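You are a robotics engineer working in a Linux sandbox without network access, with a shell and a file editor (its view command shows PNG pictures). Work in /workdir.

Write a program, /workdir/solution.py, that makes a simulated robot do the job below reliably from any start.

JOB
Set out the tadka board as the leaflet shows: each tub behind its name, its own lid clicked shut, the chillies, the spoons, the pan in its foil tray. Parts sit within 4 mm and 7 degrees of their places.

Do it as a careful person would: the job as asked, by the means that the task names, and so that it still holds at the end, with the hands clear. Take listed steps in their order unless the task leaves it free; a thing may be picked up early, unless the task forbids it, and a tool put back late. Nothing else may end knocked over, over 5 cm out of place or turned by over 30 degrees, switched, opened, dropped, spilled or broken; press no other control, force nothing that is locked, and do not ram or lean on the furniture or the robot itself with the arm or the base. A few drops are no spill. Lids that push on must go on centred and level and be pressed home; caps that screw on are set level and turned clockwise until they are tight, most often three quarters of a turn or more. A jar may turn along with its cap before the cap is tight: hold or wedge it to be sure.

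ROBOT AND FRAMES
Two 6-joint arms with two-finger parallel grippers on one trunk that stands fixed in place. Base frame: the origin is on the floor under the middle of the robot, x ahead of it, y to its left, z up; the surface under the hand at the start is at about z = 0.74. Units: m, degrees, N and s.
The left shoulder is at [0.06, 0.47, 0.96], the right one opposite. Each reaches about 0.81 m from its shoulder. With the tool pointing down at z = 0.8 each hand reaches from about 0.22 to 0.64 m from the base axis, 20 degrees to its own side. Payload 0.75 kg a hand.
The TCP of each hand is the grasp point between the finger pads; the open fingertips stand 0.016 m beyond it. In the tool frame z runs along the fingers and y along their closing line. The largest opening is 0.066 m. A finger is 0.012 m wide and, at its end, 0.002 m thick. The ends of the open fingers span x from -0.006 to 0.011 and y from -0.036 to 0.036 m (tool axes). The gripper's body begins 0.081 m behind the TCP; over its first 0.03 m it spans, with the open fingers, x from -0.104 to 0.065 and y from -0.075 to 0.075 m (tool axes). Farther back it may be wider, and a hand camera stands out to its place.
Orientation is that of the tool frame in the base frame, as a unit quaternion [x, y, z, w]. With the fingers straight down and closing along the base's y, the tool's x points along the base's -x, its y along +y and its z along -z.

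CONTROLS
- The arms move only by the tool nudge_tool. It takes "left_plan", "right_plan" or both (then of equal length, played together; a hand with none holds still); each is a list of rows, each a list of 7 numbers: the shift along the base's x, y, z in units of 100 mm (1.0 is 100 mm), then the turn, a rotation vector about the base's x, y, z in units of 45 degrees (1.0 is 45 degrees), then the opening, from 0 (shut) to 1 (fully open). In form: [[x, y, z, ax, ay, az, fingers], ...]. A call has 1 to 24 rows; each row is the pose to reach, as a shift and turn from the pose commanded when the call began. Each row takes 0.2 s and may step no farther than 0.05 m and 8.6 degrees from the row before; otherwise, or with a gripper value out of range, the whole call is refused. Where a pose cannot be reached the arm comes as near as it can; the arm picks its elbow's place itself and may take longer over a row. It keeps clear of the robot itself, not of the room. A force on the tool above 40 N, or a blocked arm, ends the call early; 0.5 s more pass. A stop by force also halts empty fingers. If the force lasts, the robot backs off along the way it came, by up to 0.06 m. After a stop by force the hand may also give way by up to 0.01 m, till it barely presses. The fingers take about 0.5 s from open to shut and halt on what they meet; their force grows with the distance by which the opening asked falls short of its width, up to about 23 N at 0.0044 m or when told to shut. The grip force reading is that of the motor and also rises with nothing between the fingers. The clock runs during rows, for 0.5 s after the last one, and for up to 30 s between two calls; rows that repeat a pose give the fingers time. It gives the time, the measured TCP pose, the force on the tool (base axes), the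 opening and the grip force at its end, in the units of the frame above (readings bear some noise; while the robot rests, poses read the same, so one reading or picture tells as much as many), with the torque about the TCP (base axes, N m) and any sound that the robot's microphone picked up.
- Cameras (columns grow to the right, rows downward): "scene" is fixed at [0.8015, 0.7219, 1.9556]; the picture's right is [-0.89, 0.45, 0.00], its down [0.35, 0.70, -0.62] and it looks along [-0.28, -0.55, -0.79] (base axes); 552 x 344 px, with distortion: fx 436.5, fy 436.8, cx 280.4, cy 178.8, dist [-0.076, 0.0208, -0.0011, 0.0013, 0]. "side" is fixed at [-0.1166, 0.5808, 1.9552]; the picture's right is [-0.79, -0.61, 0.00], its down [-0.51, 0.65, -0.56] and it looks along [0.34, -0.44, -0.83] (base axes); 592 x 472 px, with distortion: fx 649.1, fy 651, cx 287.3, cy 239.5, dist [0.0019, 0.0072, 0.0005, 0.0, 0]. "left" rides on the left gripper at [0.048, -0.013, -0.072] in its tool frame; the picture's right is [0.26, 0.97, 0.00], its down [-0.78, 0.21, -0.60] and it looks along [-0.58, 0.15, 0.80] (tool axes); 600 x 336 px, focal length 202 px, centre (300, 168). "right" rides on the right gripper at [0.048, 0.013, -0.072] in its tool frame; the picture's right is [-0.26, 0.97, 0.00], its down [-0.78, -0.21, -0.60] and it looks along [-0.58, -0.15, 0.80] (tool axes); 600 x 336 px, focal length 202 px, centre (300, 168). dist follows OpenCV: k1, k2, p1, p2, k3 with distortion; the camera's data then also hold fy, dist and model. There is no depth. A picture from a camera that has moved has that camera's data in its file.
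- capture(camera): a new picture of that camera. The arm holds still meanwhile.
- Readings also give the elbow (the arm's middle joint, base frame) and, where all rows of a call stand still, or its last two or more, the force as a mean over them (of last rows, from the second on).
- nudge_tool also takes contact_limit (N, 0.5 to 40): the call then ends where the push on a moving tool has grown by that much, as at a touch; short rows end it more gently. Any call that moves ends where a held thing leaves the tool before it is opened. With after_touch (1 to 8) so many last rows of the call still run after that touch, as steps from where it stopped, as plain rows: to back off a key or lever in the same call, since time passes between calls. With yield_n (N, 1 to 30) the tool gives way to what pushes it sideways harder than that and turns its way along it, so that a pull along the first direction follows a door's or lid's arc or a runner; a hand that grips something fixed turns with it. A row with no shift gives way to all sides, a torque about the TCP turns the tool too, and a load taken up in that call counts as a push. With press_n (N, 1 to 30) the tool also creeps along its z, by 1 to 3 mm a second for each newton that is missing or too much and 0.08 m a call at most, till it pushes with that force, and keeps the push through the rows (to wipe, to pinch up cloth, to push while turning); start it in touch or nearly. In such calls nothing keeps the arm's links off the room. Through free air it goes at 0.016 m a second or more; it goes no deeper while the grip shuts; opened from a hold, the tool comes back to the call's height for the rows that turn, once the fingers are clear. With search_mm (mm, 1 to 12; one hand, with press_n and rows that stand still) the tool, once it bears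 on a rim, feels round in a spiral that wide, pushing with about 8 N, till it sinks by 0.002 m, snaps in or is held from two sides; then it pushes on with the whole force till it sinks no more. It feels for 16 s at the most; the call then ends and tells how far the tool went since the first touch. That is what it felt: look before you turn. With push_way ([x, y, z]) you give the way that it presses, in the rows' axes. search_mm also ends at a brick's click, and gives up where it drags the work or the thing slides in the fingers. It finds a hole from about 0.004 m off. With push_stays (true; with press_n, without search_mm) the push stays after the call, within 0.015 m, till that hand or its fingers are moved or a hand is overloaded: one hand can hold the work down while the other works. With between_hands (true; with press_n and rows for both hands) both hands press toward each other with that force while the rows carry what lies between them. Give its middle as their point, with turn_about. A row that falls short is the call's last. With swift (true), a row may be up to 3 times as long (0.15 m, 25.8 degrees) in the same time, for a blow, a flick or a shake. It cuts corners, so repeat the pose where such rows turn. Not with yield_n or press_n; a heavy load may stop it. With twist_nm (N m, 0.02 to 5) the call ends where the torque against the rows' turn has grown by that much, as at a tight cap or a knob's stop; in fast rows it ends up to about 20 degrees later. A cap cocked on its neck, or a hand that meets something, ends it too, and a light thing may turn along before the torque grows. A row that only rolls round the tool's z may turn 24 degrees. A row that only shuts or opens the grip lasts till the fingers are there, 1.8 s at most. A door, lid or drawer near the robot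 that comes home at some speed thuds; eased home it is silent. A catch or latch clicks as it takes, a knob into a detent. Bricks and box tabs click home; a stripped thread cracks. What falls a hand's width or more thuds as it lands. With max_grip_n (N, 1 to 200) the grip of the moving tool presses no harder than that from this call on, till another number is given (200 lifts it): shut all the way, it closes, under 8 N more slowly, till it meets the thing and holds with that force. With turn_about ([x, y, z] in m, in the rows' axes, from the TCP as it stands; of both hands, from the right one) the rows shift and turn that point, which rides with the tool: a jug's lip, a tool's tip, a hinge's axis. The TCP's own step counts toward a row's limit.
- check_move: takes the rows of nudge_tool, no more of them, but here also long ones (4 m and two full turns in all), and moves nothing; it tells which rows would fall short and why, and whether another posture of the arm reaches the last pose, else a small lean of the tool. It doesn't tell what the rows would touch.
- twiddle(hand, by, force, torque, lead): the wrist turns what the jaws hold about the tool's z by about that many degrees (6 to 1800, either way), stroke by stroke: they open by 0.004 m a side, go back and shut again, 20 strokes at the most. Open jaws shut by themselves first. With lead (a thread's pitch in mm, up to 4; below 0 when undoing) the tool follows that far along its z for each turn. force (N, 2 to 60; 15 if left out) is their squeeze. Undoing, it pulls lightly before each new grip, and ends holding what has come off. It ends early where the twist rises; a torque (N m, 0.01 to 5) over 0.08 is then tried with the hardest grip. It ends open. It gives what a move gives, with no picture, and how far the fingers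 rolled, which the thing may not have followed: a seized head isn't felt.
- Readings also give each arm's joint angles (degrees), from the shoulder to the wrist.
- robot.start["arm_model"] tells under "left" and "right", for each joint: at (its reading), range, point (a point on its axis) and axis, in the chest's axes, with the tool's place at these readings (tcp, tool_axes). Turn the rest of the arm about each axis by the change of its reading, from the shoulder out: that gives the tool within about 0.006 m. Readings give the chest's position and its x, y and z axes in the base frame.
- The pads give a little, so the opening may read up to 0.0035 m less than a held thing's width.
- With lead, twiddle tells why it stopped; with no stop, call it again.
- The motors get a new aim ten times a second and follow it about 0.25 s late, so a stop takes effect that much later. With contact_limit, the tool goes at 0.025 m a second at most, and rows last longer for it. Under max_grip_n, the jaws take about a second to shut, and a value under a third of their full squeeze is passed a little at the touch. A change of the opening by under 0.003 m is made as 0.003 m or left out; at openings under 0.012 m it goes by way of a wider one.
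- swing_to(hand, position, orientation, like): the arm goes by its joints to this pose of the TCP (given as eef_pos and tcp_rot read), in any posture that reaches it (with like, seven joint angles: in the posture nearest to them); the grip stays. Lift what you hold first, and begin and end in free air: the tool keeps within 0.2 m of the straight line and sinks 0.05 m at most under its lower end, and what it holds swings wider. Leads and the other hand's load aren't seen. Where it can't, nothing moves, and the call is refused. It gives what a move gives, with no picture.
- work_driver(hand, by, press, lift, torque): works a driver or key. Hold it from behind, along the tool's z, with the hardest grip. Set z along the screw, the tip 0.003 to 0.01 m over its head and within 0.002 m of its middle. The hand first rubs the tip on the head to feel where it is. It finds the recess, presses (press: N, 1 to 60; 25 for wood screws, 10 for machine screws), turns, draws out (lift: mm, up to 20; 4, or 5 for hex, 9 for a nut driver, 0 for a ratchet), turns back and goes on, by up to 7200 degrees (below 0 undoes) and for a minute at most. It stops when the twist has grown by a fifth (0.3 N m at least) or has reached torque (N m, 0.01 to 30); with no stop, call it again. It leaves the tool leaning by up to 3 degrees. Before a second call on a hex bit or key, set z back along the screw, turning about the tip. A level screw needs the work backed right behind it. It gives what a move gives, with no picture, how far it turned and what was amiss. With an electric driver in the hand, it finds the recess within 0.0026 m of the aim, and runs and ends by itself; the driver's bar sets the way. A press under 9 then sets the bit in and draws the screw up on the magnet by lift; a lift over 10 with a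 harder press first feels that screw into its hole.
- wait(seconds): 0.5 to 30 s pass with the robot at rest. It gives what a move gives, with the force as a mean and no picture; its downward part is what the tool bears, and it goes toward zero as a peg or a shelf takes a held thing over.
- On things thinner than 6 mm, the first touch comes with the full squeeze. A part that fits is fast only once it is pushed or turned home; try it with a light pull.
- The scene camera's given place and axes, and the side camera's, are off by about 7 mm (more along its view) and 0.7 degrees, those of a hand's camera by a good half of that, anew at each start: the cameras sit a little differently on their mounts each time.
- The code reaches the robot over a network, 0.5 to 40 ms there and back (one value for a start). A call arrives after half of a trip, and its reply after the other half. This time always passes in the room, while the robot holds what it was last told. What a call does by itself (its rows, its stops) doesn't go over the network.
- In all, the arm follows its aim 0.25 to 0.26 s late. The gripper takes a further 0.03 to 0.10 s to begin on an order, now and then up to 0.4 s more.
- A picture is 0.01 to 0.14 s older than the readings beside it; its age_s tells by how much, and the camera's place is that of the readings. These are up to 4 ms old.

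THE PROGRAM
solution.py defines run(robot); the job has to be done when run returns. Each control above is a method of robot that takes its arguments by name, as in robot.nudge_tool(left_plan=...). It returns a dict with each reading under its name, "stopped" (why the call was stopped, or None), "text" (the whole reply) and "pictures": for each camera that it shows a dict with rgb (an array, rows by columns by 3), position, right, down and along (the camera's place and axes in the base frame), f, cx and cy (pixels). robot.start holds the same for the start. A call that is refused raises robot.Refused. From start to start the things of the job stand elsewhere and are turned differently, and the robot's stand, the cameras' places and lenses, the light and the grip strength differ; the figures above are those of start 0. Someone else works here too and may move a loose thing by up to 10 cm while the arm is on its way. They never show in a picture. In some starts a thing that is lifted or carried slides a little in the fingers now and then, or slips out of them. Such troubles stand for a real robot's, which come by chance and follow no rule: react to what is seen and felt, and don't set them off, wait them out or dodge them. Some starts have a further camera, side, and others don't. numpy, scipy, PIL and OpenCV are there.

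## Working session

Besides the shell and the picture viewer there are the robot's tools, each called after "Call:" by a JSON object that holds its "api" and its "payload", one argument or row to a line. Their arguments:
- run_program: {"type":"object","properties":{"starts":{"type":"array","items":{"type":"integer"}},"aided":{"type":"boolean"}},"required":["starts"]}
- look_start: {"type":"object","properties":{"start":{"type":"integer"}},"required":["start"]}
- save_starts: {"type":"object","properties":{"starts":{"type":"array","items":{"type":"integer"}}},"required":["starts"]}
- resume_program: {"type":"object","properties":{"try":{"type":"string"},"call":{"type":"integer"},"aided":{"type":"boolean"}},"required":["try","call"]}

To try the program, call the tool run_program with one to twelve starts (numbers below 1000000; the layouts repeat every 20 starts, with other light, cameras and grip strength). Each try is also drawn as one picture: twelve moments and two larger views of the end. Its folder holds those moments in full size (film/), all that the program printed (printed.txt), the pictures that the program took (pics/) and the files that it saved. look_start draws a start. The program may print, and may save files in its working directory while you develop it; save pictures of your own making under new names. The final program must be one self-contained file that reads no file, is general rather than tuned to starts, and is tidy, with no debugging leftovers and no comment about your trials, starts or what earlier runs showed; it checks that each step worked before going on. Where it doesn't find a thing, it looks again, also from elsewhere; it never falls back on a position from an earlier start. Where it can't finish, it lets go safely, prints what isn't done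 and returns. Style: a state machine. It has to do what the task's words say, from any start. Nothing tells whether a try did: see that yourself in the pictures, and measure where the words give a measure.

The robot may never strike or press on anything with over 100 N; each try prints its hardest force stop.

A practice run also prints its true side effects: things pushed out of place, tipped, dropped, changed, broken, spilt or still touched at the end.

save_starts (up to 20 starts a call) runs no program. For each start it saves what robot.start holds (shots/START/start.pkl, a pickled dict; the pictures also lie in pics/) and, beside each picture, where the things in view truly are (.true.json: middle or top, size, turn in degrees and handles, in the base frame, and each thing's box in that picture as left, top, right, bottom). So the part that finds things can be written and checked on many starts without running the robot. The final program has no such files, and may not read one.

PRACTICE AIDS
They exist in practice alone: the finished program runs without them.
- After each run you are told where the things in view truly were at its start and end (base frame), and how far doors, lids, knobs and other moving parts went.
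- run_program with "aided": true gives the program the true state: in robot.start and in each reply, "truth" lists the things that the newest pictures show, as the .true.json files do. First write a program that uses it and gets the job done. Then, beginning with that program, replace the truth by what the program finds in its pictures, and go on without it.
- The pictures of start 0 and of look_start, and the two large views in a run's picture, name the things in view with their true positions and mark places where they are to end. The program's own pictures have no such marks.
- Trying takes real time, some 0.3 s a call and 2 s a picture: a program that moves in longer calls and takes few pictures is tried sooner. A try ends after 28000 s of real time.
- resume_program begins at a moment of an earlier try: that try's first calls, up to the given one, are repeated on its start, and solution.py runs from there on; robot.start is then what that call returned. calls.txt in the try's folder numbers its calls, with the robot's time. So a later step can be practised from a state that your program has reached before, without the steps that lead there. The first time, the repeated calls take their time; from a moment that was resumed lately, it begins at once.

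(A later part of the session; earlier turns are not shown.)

```bash
cd /workdir; cat src/20_vision.py
```

```text
# ----------------------------------------------------------------------------------------------
# Seeing: the known outline of a thing is fitted to the edges in the hand cameras' pictures.
# ----------------------------------------------------------------------------------------------
@dataclass(frozen=True)
class Paint:
    """The mix of colour channels that rises into a thing, its hues, its saturations and a clear step."""
    channel: tuple = (0.0, 0.6, 0.4)
    hue: tuple = (-180, 180)
    saturation: tuple = (0.0, 1.0)
    contrast: float = 0.12


PLAIN = Paint()
PALE = Paint(saturation=(0.0, 0.2), contrast=0.04)
PAINTS = {"yellow": Paint((0.0, 0.7, -0.7), (37, 68), (0.4, 1.0)),
          "green": Paint((-0.7, 0.7, 0.0), (85, 185), (0.18, 1.0)),
          "red": Paint((0.7, -0.7, 0.0), (-20, 13), (0.4, 1.0)),
          "blue": Paint((-0.7, 0.0, 0.7), (200, 265), (0.2, 1.0)),
          "black": Paint((-1.1, -0.1, 0.55), saturation=(0.0, 0.22), contrast=0.08),
          "white": Paint((0.0, 0.4, 0.6), saturation=(0.0, 0.14)),
          "maroon": Paint((0.45, -0.95, 0.5), (-30, 12), (0.15, 0.8), 0.05)}
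RISES, FALLS, EITHER = 1.0, -1.0, 0.0


class Outline:
    """Sample points of edges, each with its direction, its inner side and how the channel steps there."""

    def __init__(self, paint=PLAIN, rows=None):
        self.paint = paint
        self.rows = np.zeros((0, 10)) if rows is None else rows

    points = property(lambda self: self.rows[:, 0:3])
    along = property(lambda self: self.rows[:, 3:6])
    inward = property(lambda self: self.rows[:, 6:9])
    step = property(lambda self: self.rows[:, 9])

    def __len__(self):
        return len(self.rows)

    def __getitem__(self, selection):
        return Outline(self.paint, self.rows[selection])

    def thinned(self, count):
        return self[np.unique(np.linspace(0, len(self) - 1, min(count, len(self))).astype(int))]

    def add(self, points, along, inward, step=EITHER):
        columns = [np.broadcast_to(column, np.shape(points)) for column in (points, along, inward)]
        self.rows = np.vstack([self.rows, np.column_stack([*columns, np.full(len(points), step)])])
        return self

    def line(self, start, end, inward, count, step=EITHER):
        start, end = np.array(start, float), np.array(end, float)
        shares = 0.04 + 0.92 * (np.arange(count)[:, None] + 0.5) / count
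        return self.add(start + shares * (end - start), unit(end - start), inward, step)

    def rectangle(self, x0, x1, y0, y1, z, spacing, step=EITHER):
        across, deep = max(2, round((x1 - x0) / spacing)), max(2, round((y1 - y0) / spacing))
        self.line((x0, y0, z), (x1, y0, z), (0, 1, 0), across, step)
        self.line((x0, y1, z), (x1, y1, z), (0, -1, 0), across, step)
        self.line((x0, y0, z), (x0, y1, z), (1, 0, 0), deep, step)
        return self.line((x1, y0, z), (x1, y1, z), (-1, 0, 0), deep, step)

    def arc(self, centre, radius, count, step=EITHER, middle=0.0, span=2 * math.pi):
        outward = bearings(middle + span * ((np.arange(count) + 0.5) / count - 0.5))
        return self.add(np.array(centre) + radius * outward, np.cross(UP, outward), -outward, step)

    def silhouette(self, clouds, eye, spacing, step=EITHER):
        """Adds the contour, as seen from the eye, of a body made of these convex clouds of points."""
        sight = unit(np.vstack(clouds).mean(0) - eye)
        sideways = unit(np.cross(sight, (0.48, 0.6, 0.64)))
        axes = np.array([sideways, np.cross(sight, sideways), sight]).T

        def flatten(points):
            local = (points - eye) @ axes
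            return local[:, :2] / np.maximum(local[:, 2:], 0.01)

        rings = [cloud[cv2.convexHull(flatten(cloud).astype(np.float32), returnPoints=False)[:, 0]]
                 for cloud in clouds]
        for ring in rings:
            sides = np.roll(ring, -1, 0) - ring
            lengths = np.linalg.norm(np.cross(sides, unit(ring - eye)), axis=1) + 1e-9
            ends = np.cumsum(lengths)
            marks = np.arange(0.5 * spacing, ends[-1], spacing)
            side = np.searchsorted(ends, marks)
            points = ring[side] + sides[side] * (1 - (ends[side] - marks) / lengths[side])[:, None]
            keep = np.ones(len(points), bool)
            for other in (flatten(other) for other in rings if other is not ring):
                edges, offsets = np.roll(other, -1, 0) - other, flatten(points)[:, None] - other
                keep &= (edges[:, 0] * offsets[..., 1] - edges[:, 1] * offsets[..., 0]).min(1) < 0
            self.add(points[keep], unit(sides[side][keep]), unit(ring.mean(0) - points[keep]), step)
        return self

    def placed(self, matrix):
        turn = matrix[:3, :3].T
        return Outline(self.paint, np.column_stack([apply(matrix, self.points), self.along @ turn,
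                                                    self.inward @ turn, self.step]))


class Solid:
    """A box or an upright cylinder that stands on the origin of its pose."""

    def __init__(self, place, size, round_=False):
        self.place, self.size, self.round = place, size, round_
        self.half = np.array(size, float) / 2
        self.local = shifted(inverse(place), [0, 0, -self.half[2]])

    def placed(self, matrix):
        return Solid(matrix @ self.place, self.size, self.round)

    def distance(self, points):
        """How far each point lies outside (below 0: inside)."""
        p = np.abs(apply(self.local, points))
        if self.round:
            gaps = np.stack([np.hypot(p[..., 0], p[..., 1]) - self.half[0], p[..., 2] - self.half[2]], -1)
        else:
            gaps = p - self.half
        return np.linalg.norm(np.maximum(gaps, 0), axis=-1) + np.minimum(gaps.max(-1), 0)

    def hides(self, eye, points, margin):
        """Which points lie behind the solid, grown by margin, as seen from the eye."""
        origin, half = apply(self.local, eye), self.half + margin
        rays = apply(self.local, points) - origin + 1e-9
        low, high = (-half - origin) / rays, (half - origin) / rays
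        enter, leave = np.minimum(low, high), np.maximum(low, high)
        if self.round:
            square = (rays[:, :2] ** 2).sum(1)
            closest = -(rays[:, :2] @ origin[:2]) / square
            chord = closest ** 2 - (origin[:2] @ origin[:2] - half[0] ** 2) / square
            chord = np.sign(chord) * np.sqrt(np.abs(chord))
            enter[:, :2], leave[:, :2] = (closest - chord)[:, None], (closest + chord)[:, None]
        enter, leave = enter.max(1), leave.min(1)
        return (enter < leave) & (enter < 1) & (leave > 0)


class View:
    """A picture with the camera's pose. Its colour cast is taken from the dark grey fingers."""

    def __init__(self, picture, camera, hand=None, q=None):
        self.camera, self.hand, self.q = camera, hand, q
        self.rgb = picture["rgb"].astype(np.float32)
        self.smooth = cv2.GaussianBlur(self.rgb, (0, 0), 0.7)
        colours = self.smooth[::3, ::3].reshape(-1, 3) + 4
        dark = colours[np.argsort(colours.max(1))[:len(colours) // 5]]
        grey = np.median(dark / dark.mean(1, keepdims=True), 0)
        self.hsv = cv2.cvtColor(np.minimum((self.smooth + 4) / grey, 255 / grey.max()), cv2.COLOR_RGB2HSV)
        self.focal = float(picture["f"])
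        self.centre = np.array([picture["cx"], picture["cy"]], float) - 0.5
        self.free = np.zeros(self.rgb.shape[:2], np.uint8)
        self.free[2:-2, 2:-2] = 1

    @property
    def eye(self):
        return self.camera[:3, 3]

    def project(self, points):
        local = (np.asarray(points) - self.eye) @ self.camera[:3, :3]
        depth = np.maximum(local[..., 2:], 0.002)
        return np.clip(local[..., :2] / depth * self.focal + self.centre, -8000, 8000)

    @staticmethod
    def sample(image, pixels, how=cv2.INTER_LINEAR, border=cv2.BORDER_REPLICATE):
        flat = pixels.reshape(-1, 2).astype(np.float32)
        grid = np.vstack([flat, np.zeros((256 - len(flat) % 256, 2), np.float32)]).reshape(-1, 256, 2)
        values = cv2.remap(image, grid, None, how, borderMode=border).reshape(-1, *image.shape[2:])
        return values[:len(flat)].reshape(pixels.shape[:-1] + image.shape[2:])

    def shows(self, pixels):
        return self.sample(self.free, pixels, cv2.INTER_NEAREST, cv2.BORDER_CONSTANT) > 0

    def cover(self, points, margin=3):
        """Leaves out the part of the picture that the hull of these points takes up."""
        hull = cv2.convexHull(np.rint(self.project(points)).astype(np.int32))
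        cv2.fillConvexPoly(self.free, hull, 0)
        cv2.polylines(self.free, [hull], True, 0, 2 * margin + 1)

    def painted(self, paint, pixels=None):
        """Which pixels have the paint's colour."""
        hsv = self.hsv if pixels is None else self.sample(self.hsv, pixels, cv2.INTER_NEAREST)
        hue, saturation = (hsv[..., 0] - paint.hue[0]) % 360, hsv[..., 1]
        return ((hue <= paint.hue[1] - paint.hue[0]) & (saturation >= paint.saturation[0])
                & (saturation <= paint.saturation[1]))

    def slopes(self, paint, blur):
        """The steps of the paint's channel to the right and downward, softened for a coarse search."""
        level = cv2.GaussianBlur(np.log(self.rgb + 14) @ np.float32(paint.channel), (0, 0), blur)
        size = 2 * round(1.5 * blur) + 1
        near = cv2.dilate(self.painted(paint).astype(np.uint8), np.ones((size, size), np.uint8)) & self.free
        down, right = np.gradient(level)
        return np.dstack([right, down]) * (near * np.float32(2.5 * blur / paint.contrast))[..., None]

    def normals(self, outline):
        """Where the edge points appear, and the direction across each edge toward its inside."""
        pixels = self.project(outline.points)
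        along = unit(self.project(outline.points + 1e-4 * outline.along) - pixels)
        across = np.c_[along[:, 1], -along[:, 0]]
        inward = self.project(outline.points + 1e-4 * outline.inward) - pixels
        return pixels, across * np.where((across * inward).sum(1) < 0, -1, 1)[:, None]

    def sees(self, points, solids=(), margin=1.5 * MM):
        keep = self.shows(self.project(points)) & ((points - self.eye) @ self.camera[:3, 2] > 0.02)
        for solid in solids:
            keep &= ~solid.hides(self.eye, points, margin)
        return keep


def agreement(slopes, across, step):
    """From 0 to 1, how well coarse slopes answer edges with these normals and steps."""
    rise = slopes[..., 0] * across[..., 0] + slopes[..., 1] * across[..., 1]
    skew = slopes[..., 0] * across[..., 1] - slopes[..., 1] * across[..., 0]
    rise = np.maximum(np.where(step == EITHER, np.abs(rise), rise * np.float32(step)) - np.abs(skew), 0)
    return rise / (rise + 1)


def peaks_of(scores, count):
    """The flat indices of the highest local maxima of a grid of scores."""
    peaks = np.flatnonzero(scores >= cv2.dilate(scores, np.ones((5, 5), np.uint8)))
    return peaks[np.argsort(-scores.ravel()[peaks])[:count]]


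def best_shifts(view, outline, reach, count):
    """The shifts of the outline's image, up to reach pixels, that lay it best on edges."""
    outline = outline.thinned(160)
    pixels, across = view.normals(outline)
    stride = 1 if reach <= 10 else 2
    steps = np.arange(-(reach // stride), reach // stride + 1) * stride
    shifts = np.stack(np.meshgrid(steps, steps), -1)
    slopes = view.sample(view.slopes(outline.paint, 1.3), shifts[:, :, None] + pixels,
                         cv2.INTER_NEAREST, cv2.BORDER_CONSTANT)
    scores = agreement(slopes, across, outline.step).sum(-1) * (1 - 0.1 * (shifts ** 2).sum(-1) / reach ** 2)
    return shifts.reshape(-1, 2)[peaks_of(scores, count)]


def find_edges(view, outline, reach):
    """For each edge point, how far across its edge the picture's edge lies (nan if there is none)."""
    pixels, across = view.normals(outline)
    steps = np.arange(-math.ceil(reach) - 2, math.ceil(reach) + 2.1, 0.5)
    places = pixels[:, None] + steps[:, None] * across[:, None]
    colours = view.sample(view.smooth, places)
    rises, levels = colours[:, 2:] - colours[:, :-2], 0.5 * (colours[:, 2:] + colours[:, :-2]) + 14
    response = (rises / levels) @ outline.paint.channel * view.shows(places[:, 1:-1])
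    signs = np.where(outline.step[:, None] == EITHER, np.sign(response), outline.step[:, None])
    response, steps = response * signs, steps[1:-1]
    here = response[:, 2:-2]
    score = np.tanh(0.6 * here / outline.paint.contrast) * np.exp(-0.5 * (steps[2:-2] / (0.7 * reach)) ** 2)
    score *= (here >= response[:, 3:-1]) & (here > response[:, 1:-3]) & (here > 0.3 * outline.paint.contrast)

    # The edge's exact place is taken from the plain slope: the relative one leans to the darker side.
    rows, best = np.arange(len(outline)), score.argmax(1) + 2
    weights = signs[rows, best, None] * outline.paint.channel / levels[rows, best]
    window = np.einsum("nkc,nc->nk", rises[rows[:, None], best[:, None] + np.arange(-2, 3)], weights)
    top = window[:, 1:4].argmax(1) + 1
    before, here, after = (window[rows, top + k] for k in (-1, 0, 1))
    offset = np.clip(0.25 * (before - after) / np.minimum(before - 2 * here + after, -1e-6), -0.4, 0.4)
    return np.where(score.max(1) > 0, steps[best + top - 2] + offset, np.nan), across


def edge_jacobian(view, points, across, centre):
    """How a twist about the centre moves the points' images along the given directions."""
    local = (points - view.eye) @ view.camera[:3, :3]
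    slant = -(across * local[:, :2]).sum(1) / local[:, 2]
    gradient = (np.c_[across, slant] * view.focal / local[:, 2:]) @ view.camera[:3, :3].T
    return np.c_[np.cross(points - centre, gradient), gradient]


@dataclass
class Fit:
    """A fitted pose, how many edge points were in sight and matched, the spread of its twist,
    and how unlikely it was beforehand."""
    place: np.ndarray
    centre: np.ndarray
    seen: int = 0
    matched: int = 0
    painted: float = 0.0
    covariance: np.ndarray = field(default_factory=lambda: np.eye(6))
    surprise: float = 0.0

    @property
    def share(self):
        return self.matched / max(1, self.seen)

    @property
    def merit(self):
        return self.matched * self.share - self.surprise


def spread(turn, shift):
    """A covariance of a twist from its standard deviations."""
    return np.diag(np.r_[np.broadcast_to(turn, 3), np.broadcast_to(shift, 3)] ** 2 + 1e-14)


def spread_along(axes, degrees, millimetres):
    """The same, from deviations about and along these axes."""
    turn = np.kron(np.eye(2), axes)
    return turn @ spread(np.array(degrees) * DEG, np.array(millimetres) * MM) @ turn.T


def fit_outline(views, shape, guess, prior, centre=None, search=0, solids=(), tries=1):
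    """Fits a thing's pose; shape(eye) is its outline in its own frame. Searches in the first view."""
    centre = guess[:3, 3] if centre is None else centre
    information = np.linalg.inv(prior)

    def in_sight(view, place):
        outline = shape(apply(inverse(place), view.eye)).placed(place)
        return outline[view.sees(outline.points, solids)]

    def refine(twist, reaches):
        for reach in reaches:
            offsets, jacobians, colours = [], [], []
            for view in views:
                outline = in_sight(view, twisted(guess, twist, centre))
                offset, across = find_edges(view, outline, reach)
                offsets.append(offset)
                jacobians.append(edge_jacobian(view, outline.points, across, centre + twist[3:]))
                colours.append(view.painted(outline.paint, view.project(outline.points) + 2.5 * across))
            offsets = np.concatenate(offsets)
            seen, found = len(offsets), np.isfinite(offsets)
            if seen < 8:
                return Fit(guess, centre)
            offsets, jacobian = offsets[found], np.vstack(jacobians)[found]
            step, scale = np.zeros(6), max(0.4, reach / 4)
            for _ in range(4):
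                weighted = jacobian.T / (1 + ((offsets - jacobian @ step) / scale) ** 2) / (4 * scale ** 2)
                normal = weighted @ jacobian + information
                step = np.linalg.solve(normal, weighted @ offsets - information @ twist)
            twist = twist + step
        leeway = np.maximum(0.9, 0.7 * MM * np.linalg.norm(jacobian[:, 3:], axis=1))
        matched = int((np.abs(offsets - jacobian @ step) < leeway).sum())
        return Fit(twisted(guess, twist, centre), centre + twist[3:], seen, matched,
                   np.concatenate(colours).mean(), np.linalg.inv(normal), min(10.0, twist @ information @ twist / 2))

    outline = in_sight(views[0], guess)
    if search == 0 or len(outline) < 8:
        return refine(np.zeros(6), (4, 3, 2.5, 2))
    points = np.repeat(outline.thinned(20).points, 2, 0)
    directions = np.tile(np.eye(2), (len(points) // 2, 1))
    jacobian = edge_jacobian(views[0], points, directions, centre)
    gain = np.linalg.solve(jacobian.T @ jacobian / 25 + information, jacobian.T @ directions / 25)
    reaches = (7, 5, 4, 3, 2, 2) if search > 12 else (4, 3, 2.5, 2, 2)
    fits = [refine(gain @ shift, reaches) for shift in best_shifts(views[0], outline, search, tries)]
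    return max(fits, key=lambda fit: fit.merit)


def sweep(view, slopes, outline, origins, yaws):
    """The summed agreement of the outline set at each origin and yaw, and how much of it is in sight."""
    axes = view.camera[:3, :3]
    cos, sin = (np.float32(f(yaws))[:, None] for f in (np.cos, np.sin))

    def turned(vectors):
        parts = (vectors * (1, 1, 0), np.cross(UP, vectors), vectors * UP)
        level, quarter, upright = (np.float32(part @ axes).T[:, None] for part in parts)
        return level * cos + quarter * sin + upright

    x, y, z = turned(outline.points) + np.float32((origins - view.eye) @ axes).T[:, :, None]
    z = np.maximum(z, 0.002)
    x, y = x / z, y / z
    (ax, ay, az), (ix, iy, iz) = turned(outline.along), turned(outline.inward)
    across = np.stack([ay - y * az, x * az - ax], -1)
    side = np.sign(across[..., 0] * (ix - x * iz) + across[..., 1] * (iy - y * iz))
    across *= (side / (np.hypot(across[..., 0], across[..., 1]) + 1e-6))[..., None]
    pixels = np.clip(np.stack([x, y], -1) * view.focal + np.float32(view.centre), -8000, 8000)
    found = view.sample(slopes, pixels, cv2.INTER_NEAREST, cv2.BORDER_CONSTANT)
    return agreement(found, across, outline.step).mean(1), view.shows(pixels).mean(1)
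```

```bash
cd /workdir/dev; cat > b_foil.py <<'EOF'
"""data set of foil checks on the board: cases() -> (run, n, views, scene, truth)"""
from util import *
import re
def cases(pats=('073','074','075','076','077')):
    out=[]
    for pat in pats:
      for d in sorted(glob.glob(f'/workdir/runs/{pat}_*')):
        run=os.path.basename(d)
        try: lines=open(d+'/log.txt').read().split('\n'); R,L,F=rec(run)
        except Exception: continue
        state=''
        for l in lines:
            if l[:1].isupper(): state=l.split()[0]
            m=re.match(r'  refit foil tray p(\d+) ',l)
            if m and 'miss' in l and state in('CHECK',):
                n=int(m.group(1)); r=R[n-1]
                t=next((truth_of(L[c][2],'foil') for c in range(r['call'],r['call']-8,-1) if truth_of(L[c][2],'foil')),None)
                b=next((truth_of(L[c][2],'board') for c in range(r['call'],r['call']-8,-1) if truth_of(L[c][2],'board')),None)
                if t is None: continue
                out.append(dict(run=run,n=n,h=round(t['centre'][2]*1000-765),tilt=t['tilt'],t=t,b=b,old=l[l.index('miss'):]))
        _CAP_clear(run)
    return out
import util
def _CAP_clear(run): util._CAP.pop(run,None)
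def load(c):
    V=[vw(c['run'],k) for k in (c['n']-1,c['n'],c['n']-2)]
    r=V[1].r; s=Scene(None); s.board.place=r['board']
    for t in (*s.parts,s.holder): t.place=r['places'][t.name]
    return V,s
if __name__=='__main__':
    C=cases(); D=[]
    for c in C:
        V,s=load(c)
        for v in V: v.rgb=v.rgb.astype(np.uint8); del v.smooth,v.hsv
        D.append((c,V,s.board.place,{t.name:t.place for t in (*s.parts,s.holder)})); 
        if c is C[-1] or C[C.index(c)+1]['run']!=c['run']: _CAP_clear(c['run'])
    pickle.dump(D,open('/workdir/dev/foil.pkl','wb')); print(len(D),sum(c['h']<3 for c in C),'seated')
EOF
time python3 b_foil.py; ls -la foil.pkl
```

```text
182 55 seated
-rw-r--r-- 1 agent agent 442285968 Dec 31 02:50 foil.pkl
real	0m19.164s
user	0m16.844s
sys	0m1.731s
```

```bash
cd /workdir/dev; cat > b_foil2.py <<'EOF'
from util import *
import collections
def data():
    D=pickle.load(open('/workdir/dev/foil.pkl','rb')); return D
def thaw(d):
    c,V,b,pl=d; W=[]
    for v in V:
        w=View(dict(rgb=v.rgb,f=v.focal,cx=v.centre[0]+.5,cy=v.centre[1]+.5),v.camera,v.hand,v.q); w.free=v.free; W.append(w)
    s=Scene(None); s.board.place=b
    for t in (*s.parts,s.holder): t.place=pl[t.name]
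    return c,W,s
def score(s):
    _,up,t=s.foil.miss(s.board.place); return up/MM,t/DEG,(up+.06*t)/MM
EOF
python3 - <<'EOF'
from b_foil2 import *
D=data(); n=collections.Counter(); K=[]
for d in D:
    k=(d[0]['run'],d[0]['h']<3); n[k]+=1
    if n[k]<=3: K.append(d)
pickle.dump(K,open('foil.pkl','wb')); print(len(K),sum(d[0]['h']<3 for d in K))
ims=[]
for d in K:
    if (d[0]['run'],d[0]['n']) in (('077_start124',259),('077_start132',158)):
        c,V,s=thaw(d); s.refit(s.foil,V); print(c['run'],c['h'],c['tilt'],score(s))
        ims+=[overlay(v,s.foil,s.foil.place,.17,420,s.blinds(s.foil)) for v in V]
sheet('p',ims,3)
EOF
```

```text
119 46
077_start124 6 5 (np.float64(2.8300644916070192), 1.517438337755532, np.float64(4.419122202996448))
077_start132 1 0 (np.float64(10.543484328610374), 9.39548857502373, np.float64(20.382416956670834))
```

View /workdir/view/p.png

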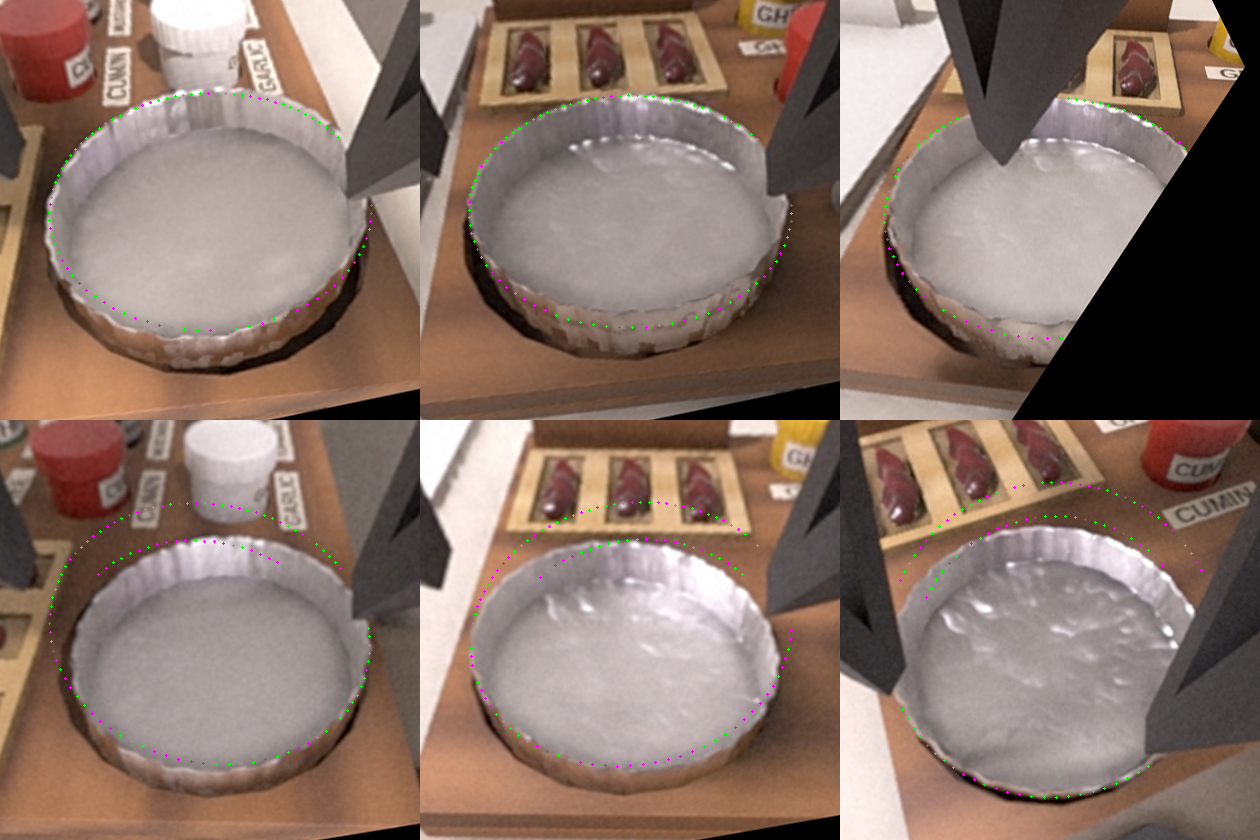

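```bash
cd /workdir/dev; cat > b_foil3.py <<'EOF'
from b_foil2 import *
import lib,multiprocessing as mp
D=data()
def one(a):
    k,(ch,con,R,Z,nseat)=a
    c,V,s=thaw(D[k]); f=s.foil
    if ch: f.shape=lambda eye: Outline(Paint(ch,saturation=(0,.2),contrast=con)).arc((0,0,Z*MM),R*MM,96,RISES)
    if nseat=='few': f.seats=f.seats[:2]+[f.goal@f.dipped(f.LOW_SIDE+l*DEG,t,sh,0) for l in (0,45,-45,90,-90,180) for t,sh in((5.5,0),(9.5,-4))]
    f.place=s.board.place@f.goal@f.dipped(f.LOW_SIDE,5,-2,0); fits=[]
    o=lib.fit_thing
    def ft(*a,**k): r=o(*a,**k); fits.append(r); return r
    lib.fit_thing=ft; ok=s.refit(f,V); lib.fit_thing=o
    b=max(fits,key=lambda f:f.merit)
    return c['run'][:3]+'_'+c['run'][9:],c['n'],c['h'],c['tilt'],ok,*score(s),b.share,b.painted,*((inverse(s.board.place@f.goal)@f.place)[:2,3]/MM)
for v in eval(sys.argv[1]):
    with mp.Pool(2) as p: R=p.map(one,[(k,v) for k in range(len(D))])
    A=np.array([r[2:] for r in R],float); S=A[:,0]<3
    print(v,'\n seated score p50/p90/max',np.percentile(A[S,5],[50,90,100]),'jam min/p10/p50',np.percentile(A[~S,5],[0,10,50]),'share p0/p10/p50',np.percentile(A[:,6],[0,10,50]),'painted min',A[:,7].min().round(2),'lost',(A[:,2]==0).sum())
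    print(' dz',np.percentile(A[:,3]-A[:,0],[2,50,98]),'dtilt',np.percentile(A[:,4]-A[:,1],[2,50,98]),'xy seated',np.percentile(np.hypot(A[S,8],A[S,9]),[50,100]))
    print(' bad',[(r[0],r[1],r[2],r[3],round(r[5],1),round(r[6],1),round(r[8],2)) for r in R if (r[2]<3)!=(r[7]<5.5) or not r[4]][:8])
EOF
time python3 b_foil3.py "[(None,0,0,0,0),((-1,0,1),.12,60.2,27.6,0),((-1,0,1),.12,60.2,27.6,'few'),((-1,0,1),.2,60.2,27.6,'few')]" | sed 's/np.float64//g'
```

```text
(None, 0, 0, 0, 0) 
 seated score p50/p90/max [ 1.26  2.85 23.44] jam min/p10/p50 [ 9.23 10.95 13.55] share p0/p10/p50 [0.67 0.77 0.84] painted min 0.63 lost 0
 dz [-4.61 -0.42  4.41] dtilt [-0.99  0.7   5.79] xy seated [ 0.86 10.49]
 bad [('074_74', 353, 2, 1, (9.7), 8.5, 0.79), ('074_74', 361, 2, 1, (8.3), 8.8, 0.79), ('077_132', 162, 1, 0, (10.0), 12.8, 0.67)]
((-1, 0, 1), 0.12, 60.2, 27.6, 0) 
 seated score p50/p90/max [1.33 2.74 5.82] jam min/p10/p50 [ 8.97 11.28 13.91] share p0/p10/p50 [0.58 0.69 0.81] painted min 0.93 lost 0
 dz [-7.21 -0.46  0.62] dtilt [-0.25  0.99  4.2 ] xy seated [0.74 4.66]
 bad [('077_132', 154, 1, 0, (0.3), 5.3, 0.59)]
((-1, 0, 1), 0.12, 60.2, 27.6, 'few') 
 seated score p50/p90/max [1.26 2.74 5.82] jam min/p10/p50 [ 8.92 11.11 13.92] share p0/p10/p50 [0.57 0.69 0.81] painted min 0.93 lost 0
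 dz [-7.21 -0.47  0.64] dtilt [-0.25  0.99  4.2 ] xy seated [0.72 4.66]
 bad [('077_132', 154, 1, 0, (0.3), 5.3, 0.59)]
((-1, 0, 1), 0.2, 60.2, 27.6, 'few') 
 seated score p50/p90/max [1.32 2.68 5.53] jam min/p10/p50 [ 5.74 11.32 14.13] share p0/p10/p50 [0.56 0.64 0.77] painted min 0.93 lost 0
 dz [-7.2  -0.45  0.68] dtilt [-0.51  1.01  4.27] xy seated [0.72 4.5 ]
 bad [('077_132', 154, 1, 0, (0.2), 5.1, 0.56)]
real	4m2.836s
user	7m47.430s
sys	0m2.137s
```

```bash
cd /workdir/dev; cat > t.py <<'EOF'
from b_foil2 import *
D=data(); ims=[]
for d in D:
    c,V,s=thaw(d); f=s.foil
    f.shape=lambda eye: Outline(Paint((-1,0,1),saturation=(0,.2),contrast=.12)).arc((0,0,27.6*MM),60.2*MM,96,RISES)
    f.seats=f.seats[:2]+[f.goal@f.dipped(f.LOW_SIDE+l*DEG,t,sh,0) for l in (0,) for t,sh in((5.5,0),(9.5,-4))]
    f.place=s.board.place@f.goal@f.dipped(f.LOW_SIDE,5,-2,0); s.refit(f,V); up,t,_=score(s)
    if abs(up-c['h'])>3 or abs(t-c['tilt'])>3:
        print(c['run'],c['n'],c['h'],c['tilt'],round(up,1),round(t,1),((inverse(s.board.place@f.goal)@f.place)[:2,3]/MM).round(1), np.array(c['b']['centre'][:2])*1000-s.board.place[:2,3]*1000)
        if (c['run'],c['n'])==('077_start132',154) or len(ims)<3: ims+=[overlay(v,f,f.place,.17,420,s.blinds(f)) for v in V]
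sheet('p',ims,3)
EOF
python3 t.py
```

```text
074_start66 331 1 0 -2.9 0.4 [-1.  -0.9] [-1.82 -2.71]
074_start74 270 10 9 4.6 8.8 [ 8.7 -4.3] [-3.67 -2.35]
074_start74 274 10 9 4.2 9.5 [ 8.2 -3. ] [-3.34 -2.48]
074_start74 353 2 1 -6.1 2.1 [-0.3  0.6] [-3.79 -2.62]
074_start74 361 2 1 -6.1 2.4 [-0.3  0.9] [-3.61 -2.18]
074_start74 365 2 1 -6.0 2.1 [-0.2  0.8] [-3.1  -2.32]
075_start88 143 6 6 2.1 7.6 [0.5 1.6] [-0.96  4.81]
075_start96 165 0 1 -3.7 1.6 [-0. -1.] [ 1.03 -1.52]
077_start124 259 6 5 1.6 2.3 [1.5 0.6] [-0.92  4.2 ]
077_start132 158 1 0 -1.8 5.2 [-3.3 -2.2] [-2.83 -0.48]
077_start132 162 1 0 -1.5 5.6 [-3.4 -2.5] [-2.94 -0.59]
```

View /workdir/view/p.png

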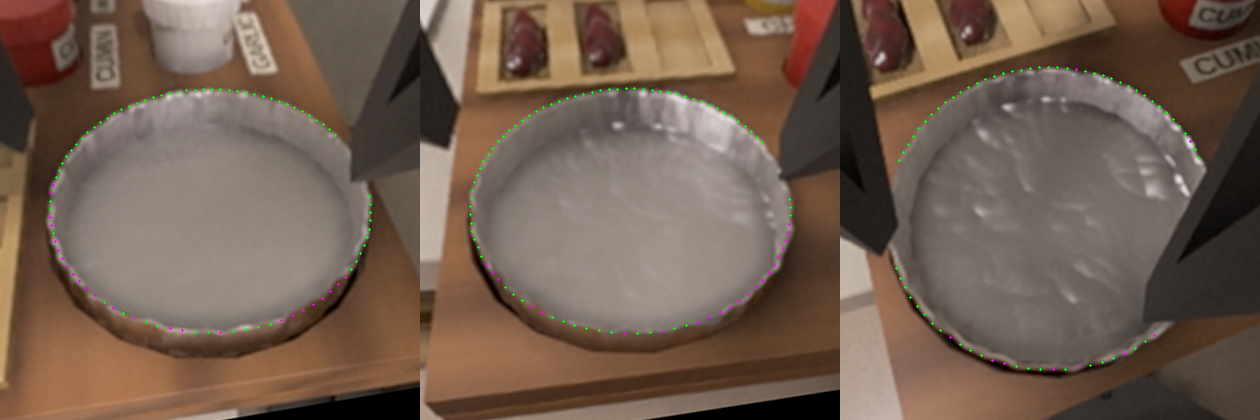

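```bash
cd /workdir/dev; cat > fsize.py <<'EOF'
from util import *
for pat in sys.argv[1:]:
  for d in sorted(glob.glob(f'/workdir/runs/{pat}*')):
    L=pickle.load(open(d+'/log.pkl','rb')); last=None; o=[]; g=0
    for i,(n,a,r) in enumerate(L):
        t=truth_of(r,'foil')
        if t:
            k=tuple(sorted((k,str(v)) for k,v in t.items() if k not in('centre','yaw','tilt','box','name','handles','box_px')))
            if k!=last: o.append((i,t['size'])); last=k
    print(os.path.basename(d),o[:5])
print(t)
EOF
python3 fsize.py 077_start132 077_start124 075_start88 075_start94 074_start66; grep -n "SLANT" ../src/*.py; python3 - <<'EOF'
import pickle
for s,a,b in ((132,771,779),(124,924,933)):
    L=pickle.load(open(f'/workdir/runs/077_start{s}/log.pkl','rb'))
    for i in range(a,b):
        n,k,r=L[i]
        if n=='nudge_tool': print(s,i,round(k['left_plan'][-1][6]*66,2),k.get('max_grip_n'),r['left_gripper_width'],r['left_grip_force'],r['time'],r.get('heard'))
EOF
```

```text
077_start132 [(0, [0.122, 0.122, 0.027]), (778, [0.122, 0.122, 0.027]), (779, [0.122, 0.122, 0.027]), (781, [0.122, 0.122, 0.027]), (783, [0.122, 0.122, 0.027])]
077_start124 [(0, [0.122, 0.122, 0.027]), (932, [0.122, 0.122, 0.027]), (933, [0.122, 0.122, 0.027]), (934, [0.122, 0.122, 0.027]), (935, [0.122, 0.122, 0.027])]
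075_start88 [(0, [0.122, 0.122, 0.027]), (615, [0.122, 0.122, 0.027]), (616, [0.122, 0.122, 0.027]), (617, [0.122, 0.122, 0.027]), (618, [0.122, 0.122, 0.027])]
075_start94 [(0, [0.122, 0.122, 0.027]), (714, [0.122, 0.122, 0.027]), (715, [0.122, 0.122, 0.027]), (716, [0.122, 0.122, 0.027]), (718, [0.122, 0.122, 0.027])]
074_start66 [(0, [0.122, 0.122, 0.027]), (1024, [0.122, 0.122, 0.027]), (1025, [0.122, 0.122, 0.027]), (1026, [0.122, 0.122, 0.027]), (1028, [0.122, 0.122, 0.027])]
{'name': 'foil drip tray', 'centre': [0.338, 0.072, 0.766], 'size': [0.122, 0.122, 0.027], 'yaw': -6.0, 'tilt': 0, 'foot_top_z': [0.752, 0.78]}
../src/40_find.py:8:SLANT = spread([7 * DEG, 7 * DEG, 0], 5 * MM)
../src/40_find.py:70:    return max((fit_thing(thing, guess, views, solids, 16, thing.leeway + SLANT) for guess in guesses),
../src/45_scene.py:123:        fits = [fit_thing(thing, thing.place, views, solids, 20, leeway + SLANT * (on_board and thing.large))]
../src/45_scene.py:124:        fits += [fit_thing(thing, self.board.place @ seat, views, solids, 0, leeway + SLANT)
132 771 12.0 200 0.0125 0.1 1035.8 None
132 772 3.87 None 0.0048 0.1 1037.0 None
132 773 11.0 200 0.0108 0.1 1037.9 None
132 774 3.86 None 0.0043 1.4 1039.0 None
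132 775 10.0 200 0.0101 0.0 1039.7 None
132 776 3.9 None 0.0031 22.9 1041.3 None
132 777 3.9 5.0 0.0029 22.3 1042.1 None
132 778 3.9 None 0.0029 22.0 1043.4 None
124 924 3.83 None 0.0041 0.4 1453.2 None
124 925 8.0 200 0.0085 0.1 1454.5 None
124 926 3.82 None 0.004 2.1 1455.8 None
124 927 12.0 200 0.0119 0.2 1456.8 None
124 928 3.77 None 0.0041 1.0 1457.7 None
124 929 11.0 200 0.0112 0.1 1458.7 None
124 930 3.79 None 0.0031 20.6 1460.3 None
124 931 3.79 5.0 0.0029 20.9 1461.1 None
124 932 3.79 None 0.0029 21.1 1462.2 None
```

```bash
cd /workdir/dev; cat > frad.py <<'EOF'
"""frad.py RUN: the foil's apparent rim radius and height at each refit"""
from util import *
import re
for run in sys.argv[1:]:
    lines=open(f'/workdir/runs/{run}/log.txt').read().split('\n'); o=[]
    for l in lines:
        m=re.match(r'  refit foil tray p(\d+) ',l)
        if not m: continue
        n=int(m.group(1)); R,L,F=rec(run); V=[vw(run,k) for k in (n-1,n,n-2)]; r=V[1].r
        t=next((truth_of(L[c][2],'foil') for c in range(r['call'],r['call']-8,-1) if truth_of(L[c][2],'foil')),None)
        on='miss' in l; P=Paint((-1,0,1),saturation=(0,.2),contrast=.12) if on else PALE
        f=Foil(); best=[]
        guess=r['board']@f.goal if on else R[min(n,len(R)-1)].get('places',r['places'])['foil tray'] if 0 else r['places']['foil tray']
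        if on and t['tilt']>2: continue
        for rad in np.arange(57,62.1,.5):
            sh=lambda eye: Outline(P).arc((0,0,27.6*MM),rad*MM,96,RISES if on else EITHER)
            ft=fit_outline(V,sh,guess,spread([.3*DEG,.3*DEG,0],[3*MM,3*MM,.3*MM]),None,6); best.append((ft.share,rad))
        w=np.array(best); ww=np.exp((w[:,0]-w[:,0].max())*25)
        o.append(f"#{r['call']}{'b' if on else ''} R{(ww@w[:,1]/ww.sum()):.1f}/{w[:,0].max():.2f}")
    print(run,*o[:14])
EOF
python3 frad.py 077_start132 077_start124 077_start121 077_start128 075_start88 075_start94 075_start95 075_start96
```

```text
077_start132 #611 R60.2/0.77 #654 R60.7/0.81 #696 R60.4/0.81 #738 R60.3/0.82 #843b R58.3/0.42 #895b R59.2/0.44 #901b R58.7/0.45 #932b R61.1/0.54 #964b R58.7/0.43 #997b R61.4/0.50 #1029b R61.4/0.52 #1062b R59.7/0.40 #1068b R58.0/0.41 #1076b R58.0/0.44
077_start124 #904 R60.8/0.89
077_start121 #563 R60.4/0.89 #604 R60.2/0.88 #708b R60.8/0.83
077_start128 #614 R60.4/0.85 #728b R61.3/0.91
075_start88 #579 R60.3/0.82
075_start94 #619 R60.6/0.86 #650 R60.8/0.85 #688 R60.5/0.85 #1188b R60.7/0.78
075_start95 #661 R60.4/0.82 #691 R60.6/0.82
075_start96 #612 R60.8/0.81 #641 R60.2/0.84 #916b R59.6/0.64
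```

```bash
cd /workdir; echo; grep -h "nip" runs/07[4-7]_start*/log.txt | awk '{ if ($NF ~ /\/[0-9][0-9]\./) print FILENAME, $(NF-4),$(NF-3),$(NF-2),$(NF-1),$NF; n++} END {print n}'; grep -l "nip.*/[0-9][0-9]\.[0-9]$" runs/07[3-7]_start*/log.txt; grep -l "drip broken" runs/07[3-7]*/* 2>/dev/null | head
```

```text
109
runs/075_start97/log.txt
runs/077_start124/log.txt
runs/077_start132/log.txt
```

```bash
cd /workdir/dev; cat > foval.py <<'EOF'
"""foval.py RUN n...: pose and oval of the rim from the three views ending at n"""
from util import *
def oval(run,n):
    V=[vw(run,k) for k in (n-1,n,n-2)]; r=V[1].r; f=Foil(); P=Paint((-1,0,1),saturation=(0,.2),contrast=.12); goal=r['board']@f.goal
    sh=lambda eye: Outline(P).arc((0,0,27.6*MM),60.2*MM,96,RISES)
    fit=max((fit_outline(V,sh,r['board']@s,f.leeway+SLANT,None,0) for s in f.seats[:30:1]),key=lambda f:f.merit)
    def items(x):
        T=twisted(fit.place,np.r_[x[:2],0,x[2:5]],fit.place[:3,3]); a=np.arange(96)*2*math.pi/96; out=bearings(a)
        rad=60.2*MM+x[5]+x[6]*np.cos(2*a)+x[7]*np.sin(2*a)
        o=Outline(P).add(rad[:,None]*out+27.6*MM*UP,np.cross(UP,out),-out,RISES).placed(T)
        return [(v,o,None) for v in V]
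    x,sd=refine_shape(items,np.zeros(8),[.1,.1,.005,.005,.005,.003,.004,.004],quiet=True)
    T=inverse(goal)@twisted(fit.place,np.r_[x[:2],0,x[2:5]],fit.place[:3,3])
    return f"#{r['call']} sh{fit.share:.2f} dR{x[5]/MM:.1f} oval{math.hypot(*x[6:])/MM:.1f} z{T[2,3]/MM:.0f}/{tilt_of(T)/DEG:.0f}"
if __name__=='__main__':
  import re
  for run in sys.argv[1:]:
    ns=[int(m.group(1)) for l in open(f'/workdir/runs/{run}/log.txt') if (m:=re.match(r'  refit foil tray p(\d+) ',l)) and 'miss' in l]
    print(run,' | '.join(oval(run,n) for n in ns[:9]))
EOF
python3 foval.py 077_start132 077_start124 075_start97 075_start88 075_start94 075_start95 075_start96 077_start139
```

```text
077_start132 #793 sh0.54 dR-1.6 oval2.3 z6/6 | #799 sh0.52 dR-1.6 oval2.5 z5/5 | #843 sh0.54 dR-1.7 oval2.6 z-0/0 | #895 sh0.60 dR-1.8 oval2.4 z0/0 | #901 sh0.60 dR-1.6 oval2.4 z0/0 | #932 sh0.61 dR-2.1 oval2.7 z0/1 | #964 sh0.58 dR-1.9 oval2.5 z0/0 | #997 sh0.57 dR-1.7 oval2.7 z-0/1 | #1029 sh0.60 dR-1.8 oval2.6 z0/0
077_start124 #950 sh0.59 dR-0.8 oval1.6 z5/6
075_start97 #690 sh0.83 dR0.4 oval0.7 z6/6 | #722 sh0.86 dR0.2 oval0.4 z0/0
075_start88 #632 sh0.78 dR0.8 oval0.1 z7/8 | #672 sh0.80 dR1.0 oval0.1 z6/6 | #712 sh0.78 dR1.1 oval0.1 z1/6 | #752 sh0.77 dR1.3 oval0.1 z1/6 | #792 sh0.86 dR0.9 oval0.1 z-1/5 | #832 sh0.84 dR1.0 oval0.2 z-1/6 | #872 sh0.85 dR0.9 oval0.1 z-1/6
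075_start94 #733 sh0.70 dR0.8 oval0.1 z6/7 | #770 sh0.70 dR0.8 oval0.1 z6/7 | #811 sh0.68 dR0.8 oval0.0 z7/6 | #852 sh0.67 dR0.8 oval0.0 z7/7 | #893 sh0.65 dR0.9 oval0.1 z6/7 | #934 sh0.71 dR0.7 oval0.1 z4/6 | #975 sh0.71 dR0.8 oval0.1 z4/7 | #1016 sh0.70 dR0.7 oval0.1 z4/6 | #1057 sh0.70 dR0.8 oval0.1 z4/6
075_start95 #747 sh0.66 dR0.9 oval0.1 z6/7 | #786 sh0.80 dR0.7 oval0.0 z7/6 | #826 sh0.79 dR1.0 oval0.1 z5/6 | #866 sh0.85 dR0.7 oval0.1 z2/5 | #906 sh0.82 dR0.9 oval0.2 z1/5 | #946 sh0.87 dR0.8 oval0.1 z0/5 | #986 sh0.84 dR0.8 oval0.2 z-0/5
075_start96 #679 sh0.70 dR1.0 oval0.2 z6/7 | #719 sh0.80 dR1.1 oval0.1 z5/6 | #759 sh0.81 dR0.9 oval0.1 z3/6 | #799 sh0.85 dR0.9 oval0.2 z2/5 | #839 sh0.85 dR0.9 oval0.2 z1/5 | #879 sh0.86 dR0.9 oval0.2 z0/5 | #916 sh0.85 dR0.7 oval0.2 z-4/0
077_start139 #765 sh0.64 dR0.9 oval0.2 z6/6 | #799 sh0.73 dR0.9 oval0.1 z6/6 | #832 sh0.70 dR0.7 oval0.2 z6/7 | #885 sh0.75 dR0.8 oval0.3 z7/8 | #916 sh0.79 dR0.9 oval0.1 z-0/0
```

```bash
cd /workdir/dev; cat > nipdata.py <<'EOF'
from util import *
out=[]
for d in sorted(glob.glob('/workdir/runs/07[3-7]_*')):
    try: L=pickle.load(open(d+'/log.pkl','rb'))
    except Exception: continue
    for i in range(2,len(L)-1):
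        n,k,r=L[i]; p=L[i-1]
        if n=='nudge_tool' and p[0]=='nudge_tool' and p[1].get('max_grip_n')==200:
            h='left' if 'left_plan' in k else 'right'
            out.append((int(d.split('start')[1]),i,L[i-2][2].get(h+'_gripper_width',0)*1e3,p[1][h+'_plan'][-1][6]*66,p[2][h+'_gripper_width']*1e3,k[h+'_plan'][-1][6]*66,r[h+'_gripper_width']*1e3,r[h+'_grip_force'],r['time']-p[2]['time']))
A=np.array(out); np.save('nip.npy',A); print(A.shape)
F=A[A[:,7]<.35]; S=A[A[:,7]>.8]
ims=[plot([np.c_[F[:,4],F[:,6]-F[:,5]],np.c_[S[:,4],S[:,6]-S[:,5]]],420,300,'res-ask vs start',marks='only'),
 plot([np.c_[F[:,4]-F[:,5],F[:,6]-F[:,5]]],420,300,'res-ask vs start-ask',marks='only'),
 plot([np.c_[F[:,5],F[:,6]],np.c_[S[:,5],S[:,6]]],420,300,'res vs ask',marks='only'),
 plot([np.c_[F[:,8],F[:,6]-F[:,5]]],420,300,'res-ask vs dt',marks='only'),
 plot([np.c_[S[:,6]-S[:,5],np.minimum(S[:,7],6)]],420,300,'force vs res-ask',marks='only'),
 plot([np.c_[A[:,3]+np.random.rand(len(A))*.5,A[:,4]]],420,300,'opened vs ask',marks='only')]
sheet('p',ims,3)
EOF
python3 nipdata.py
```

```text
(1635, 9)
```

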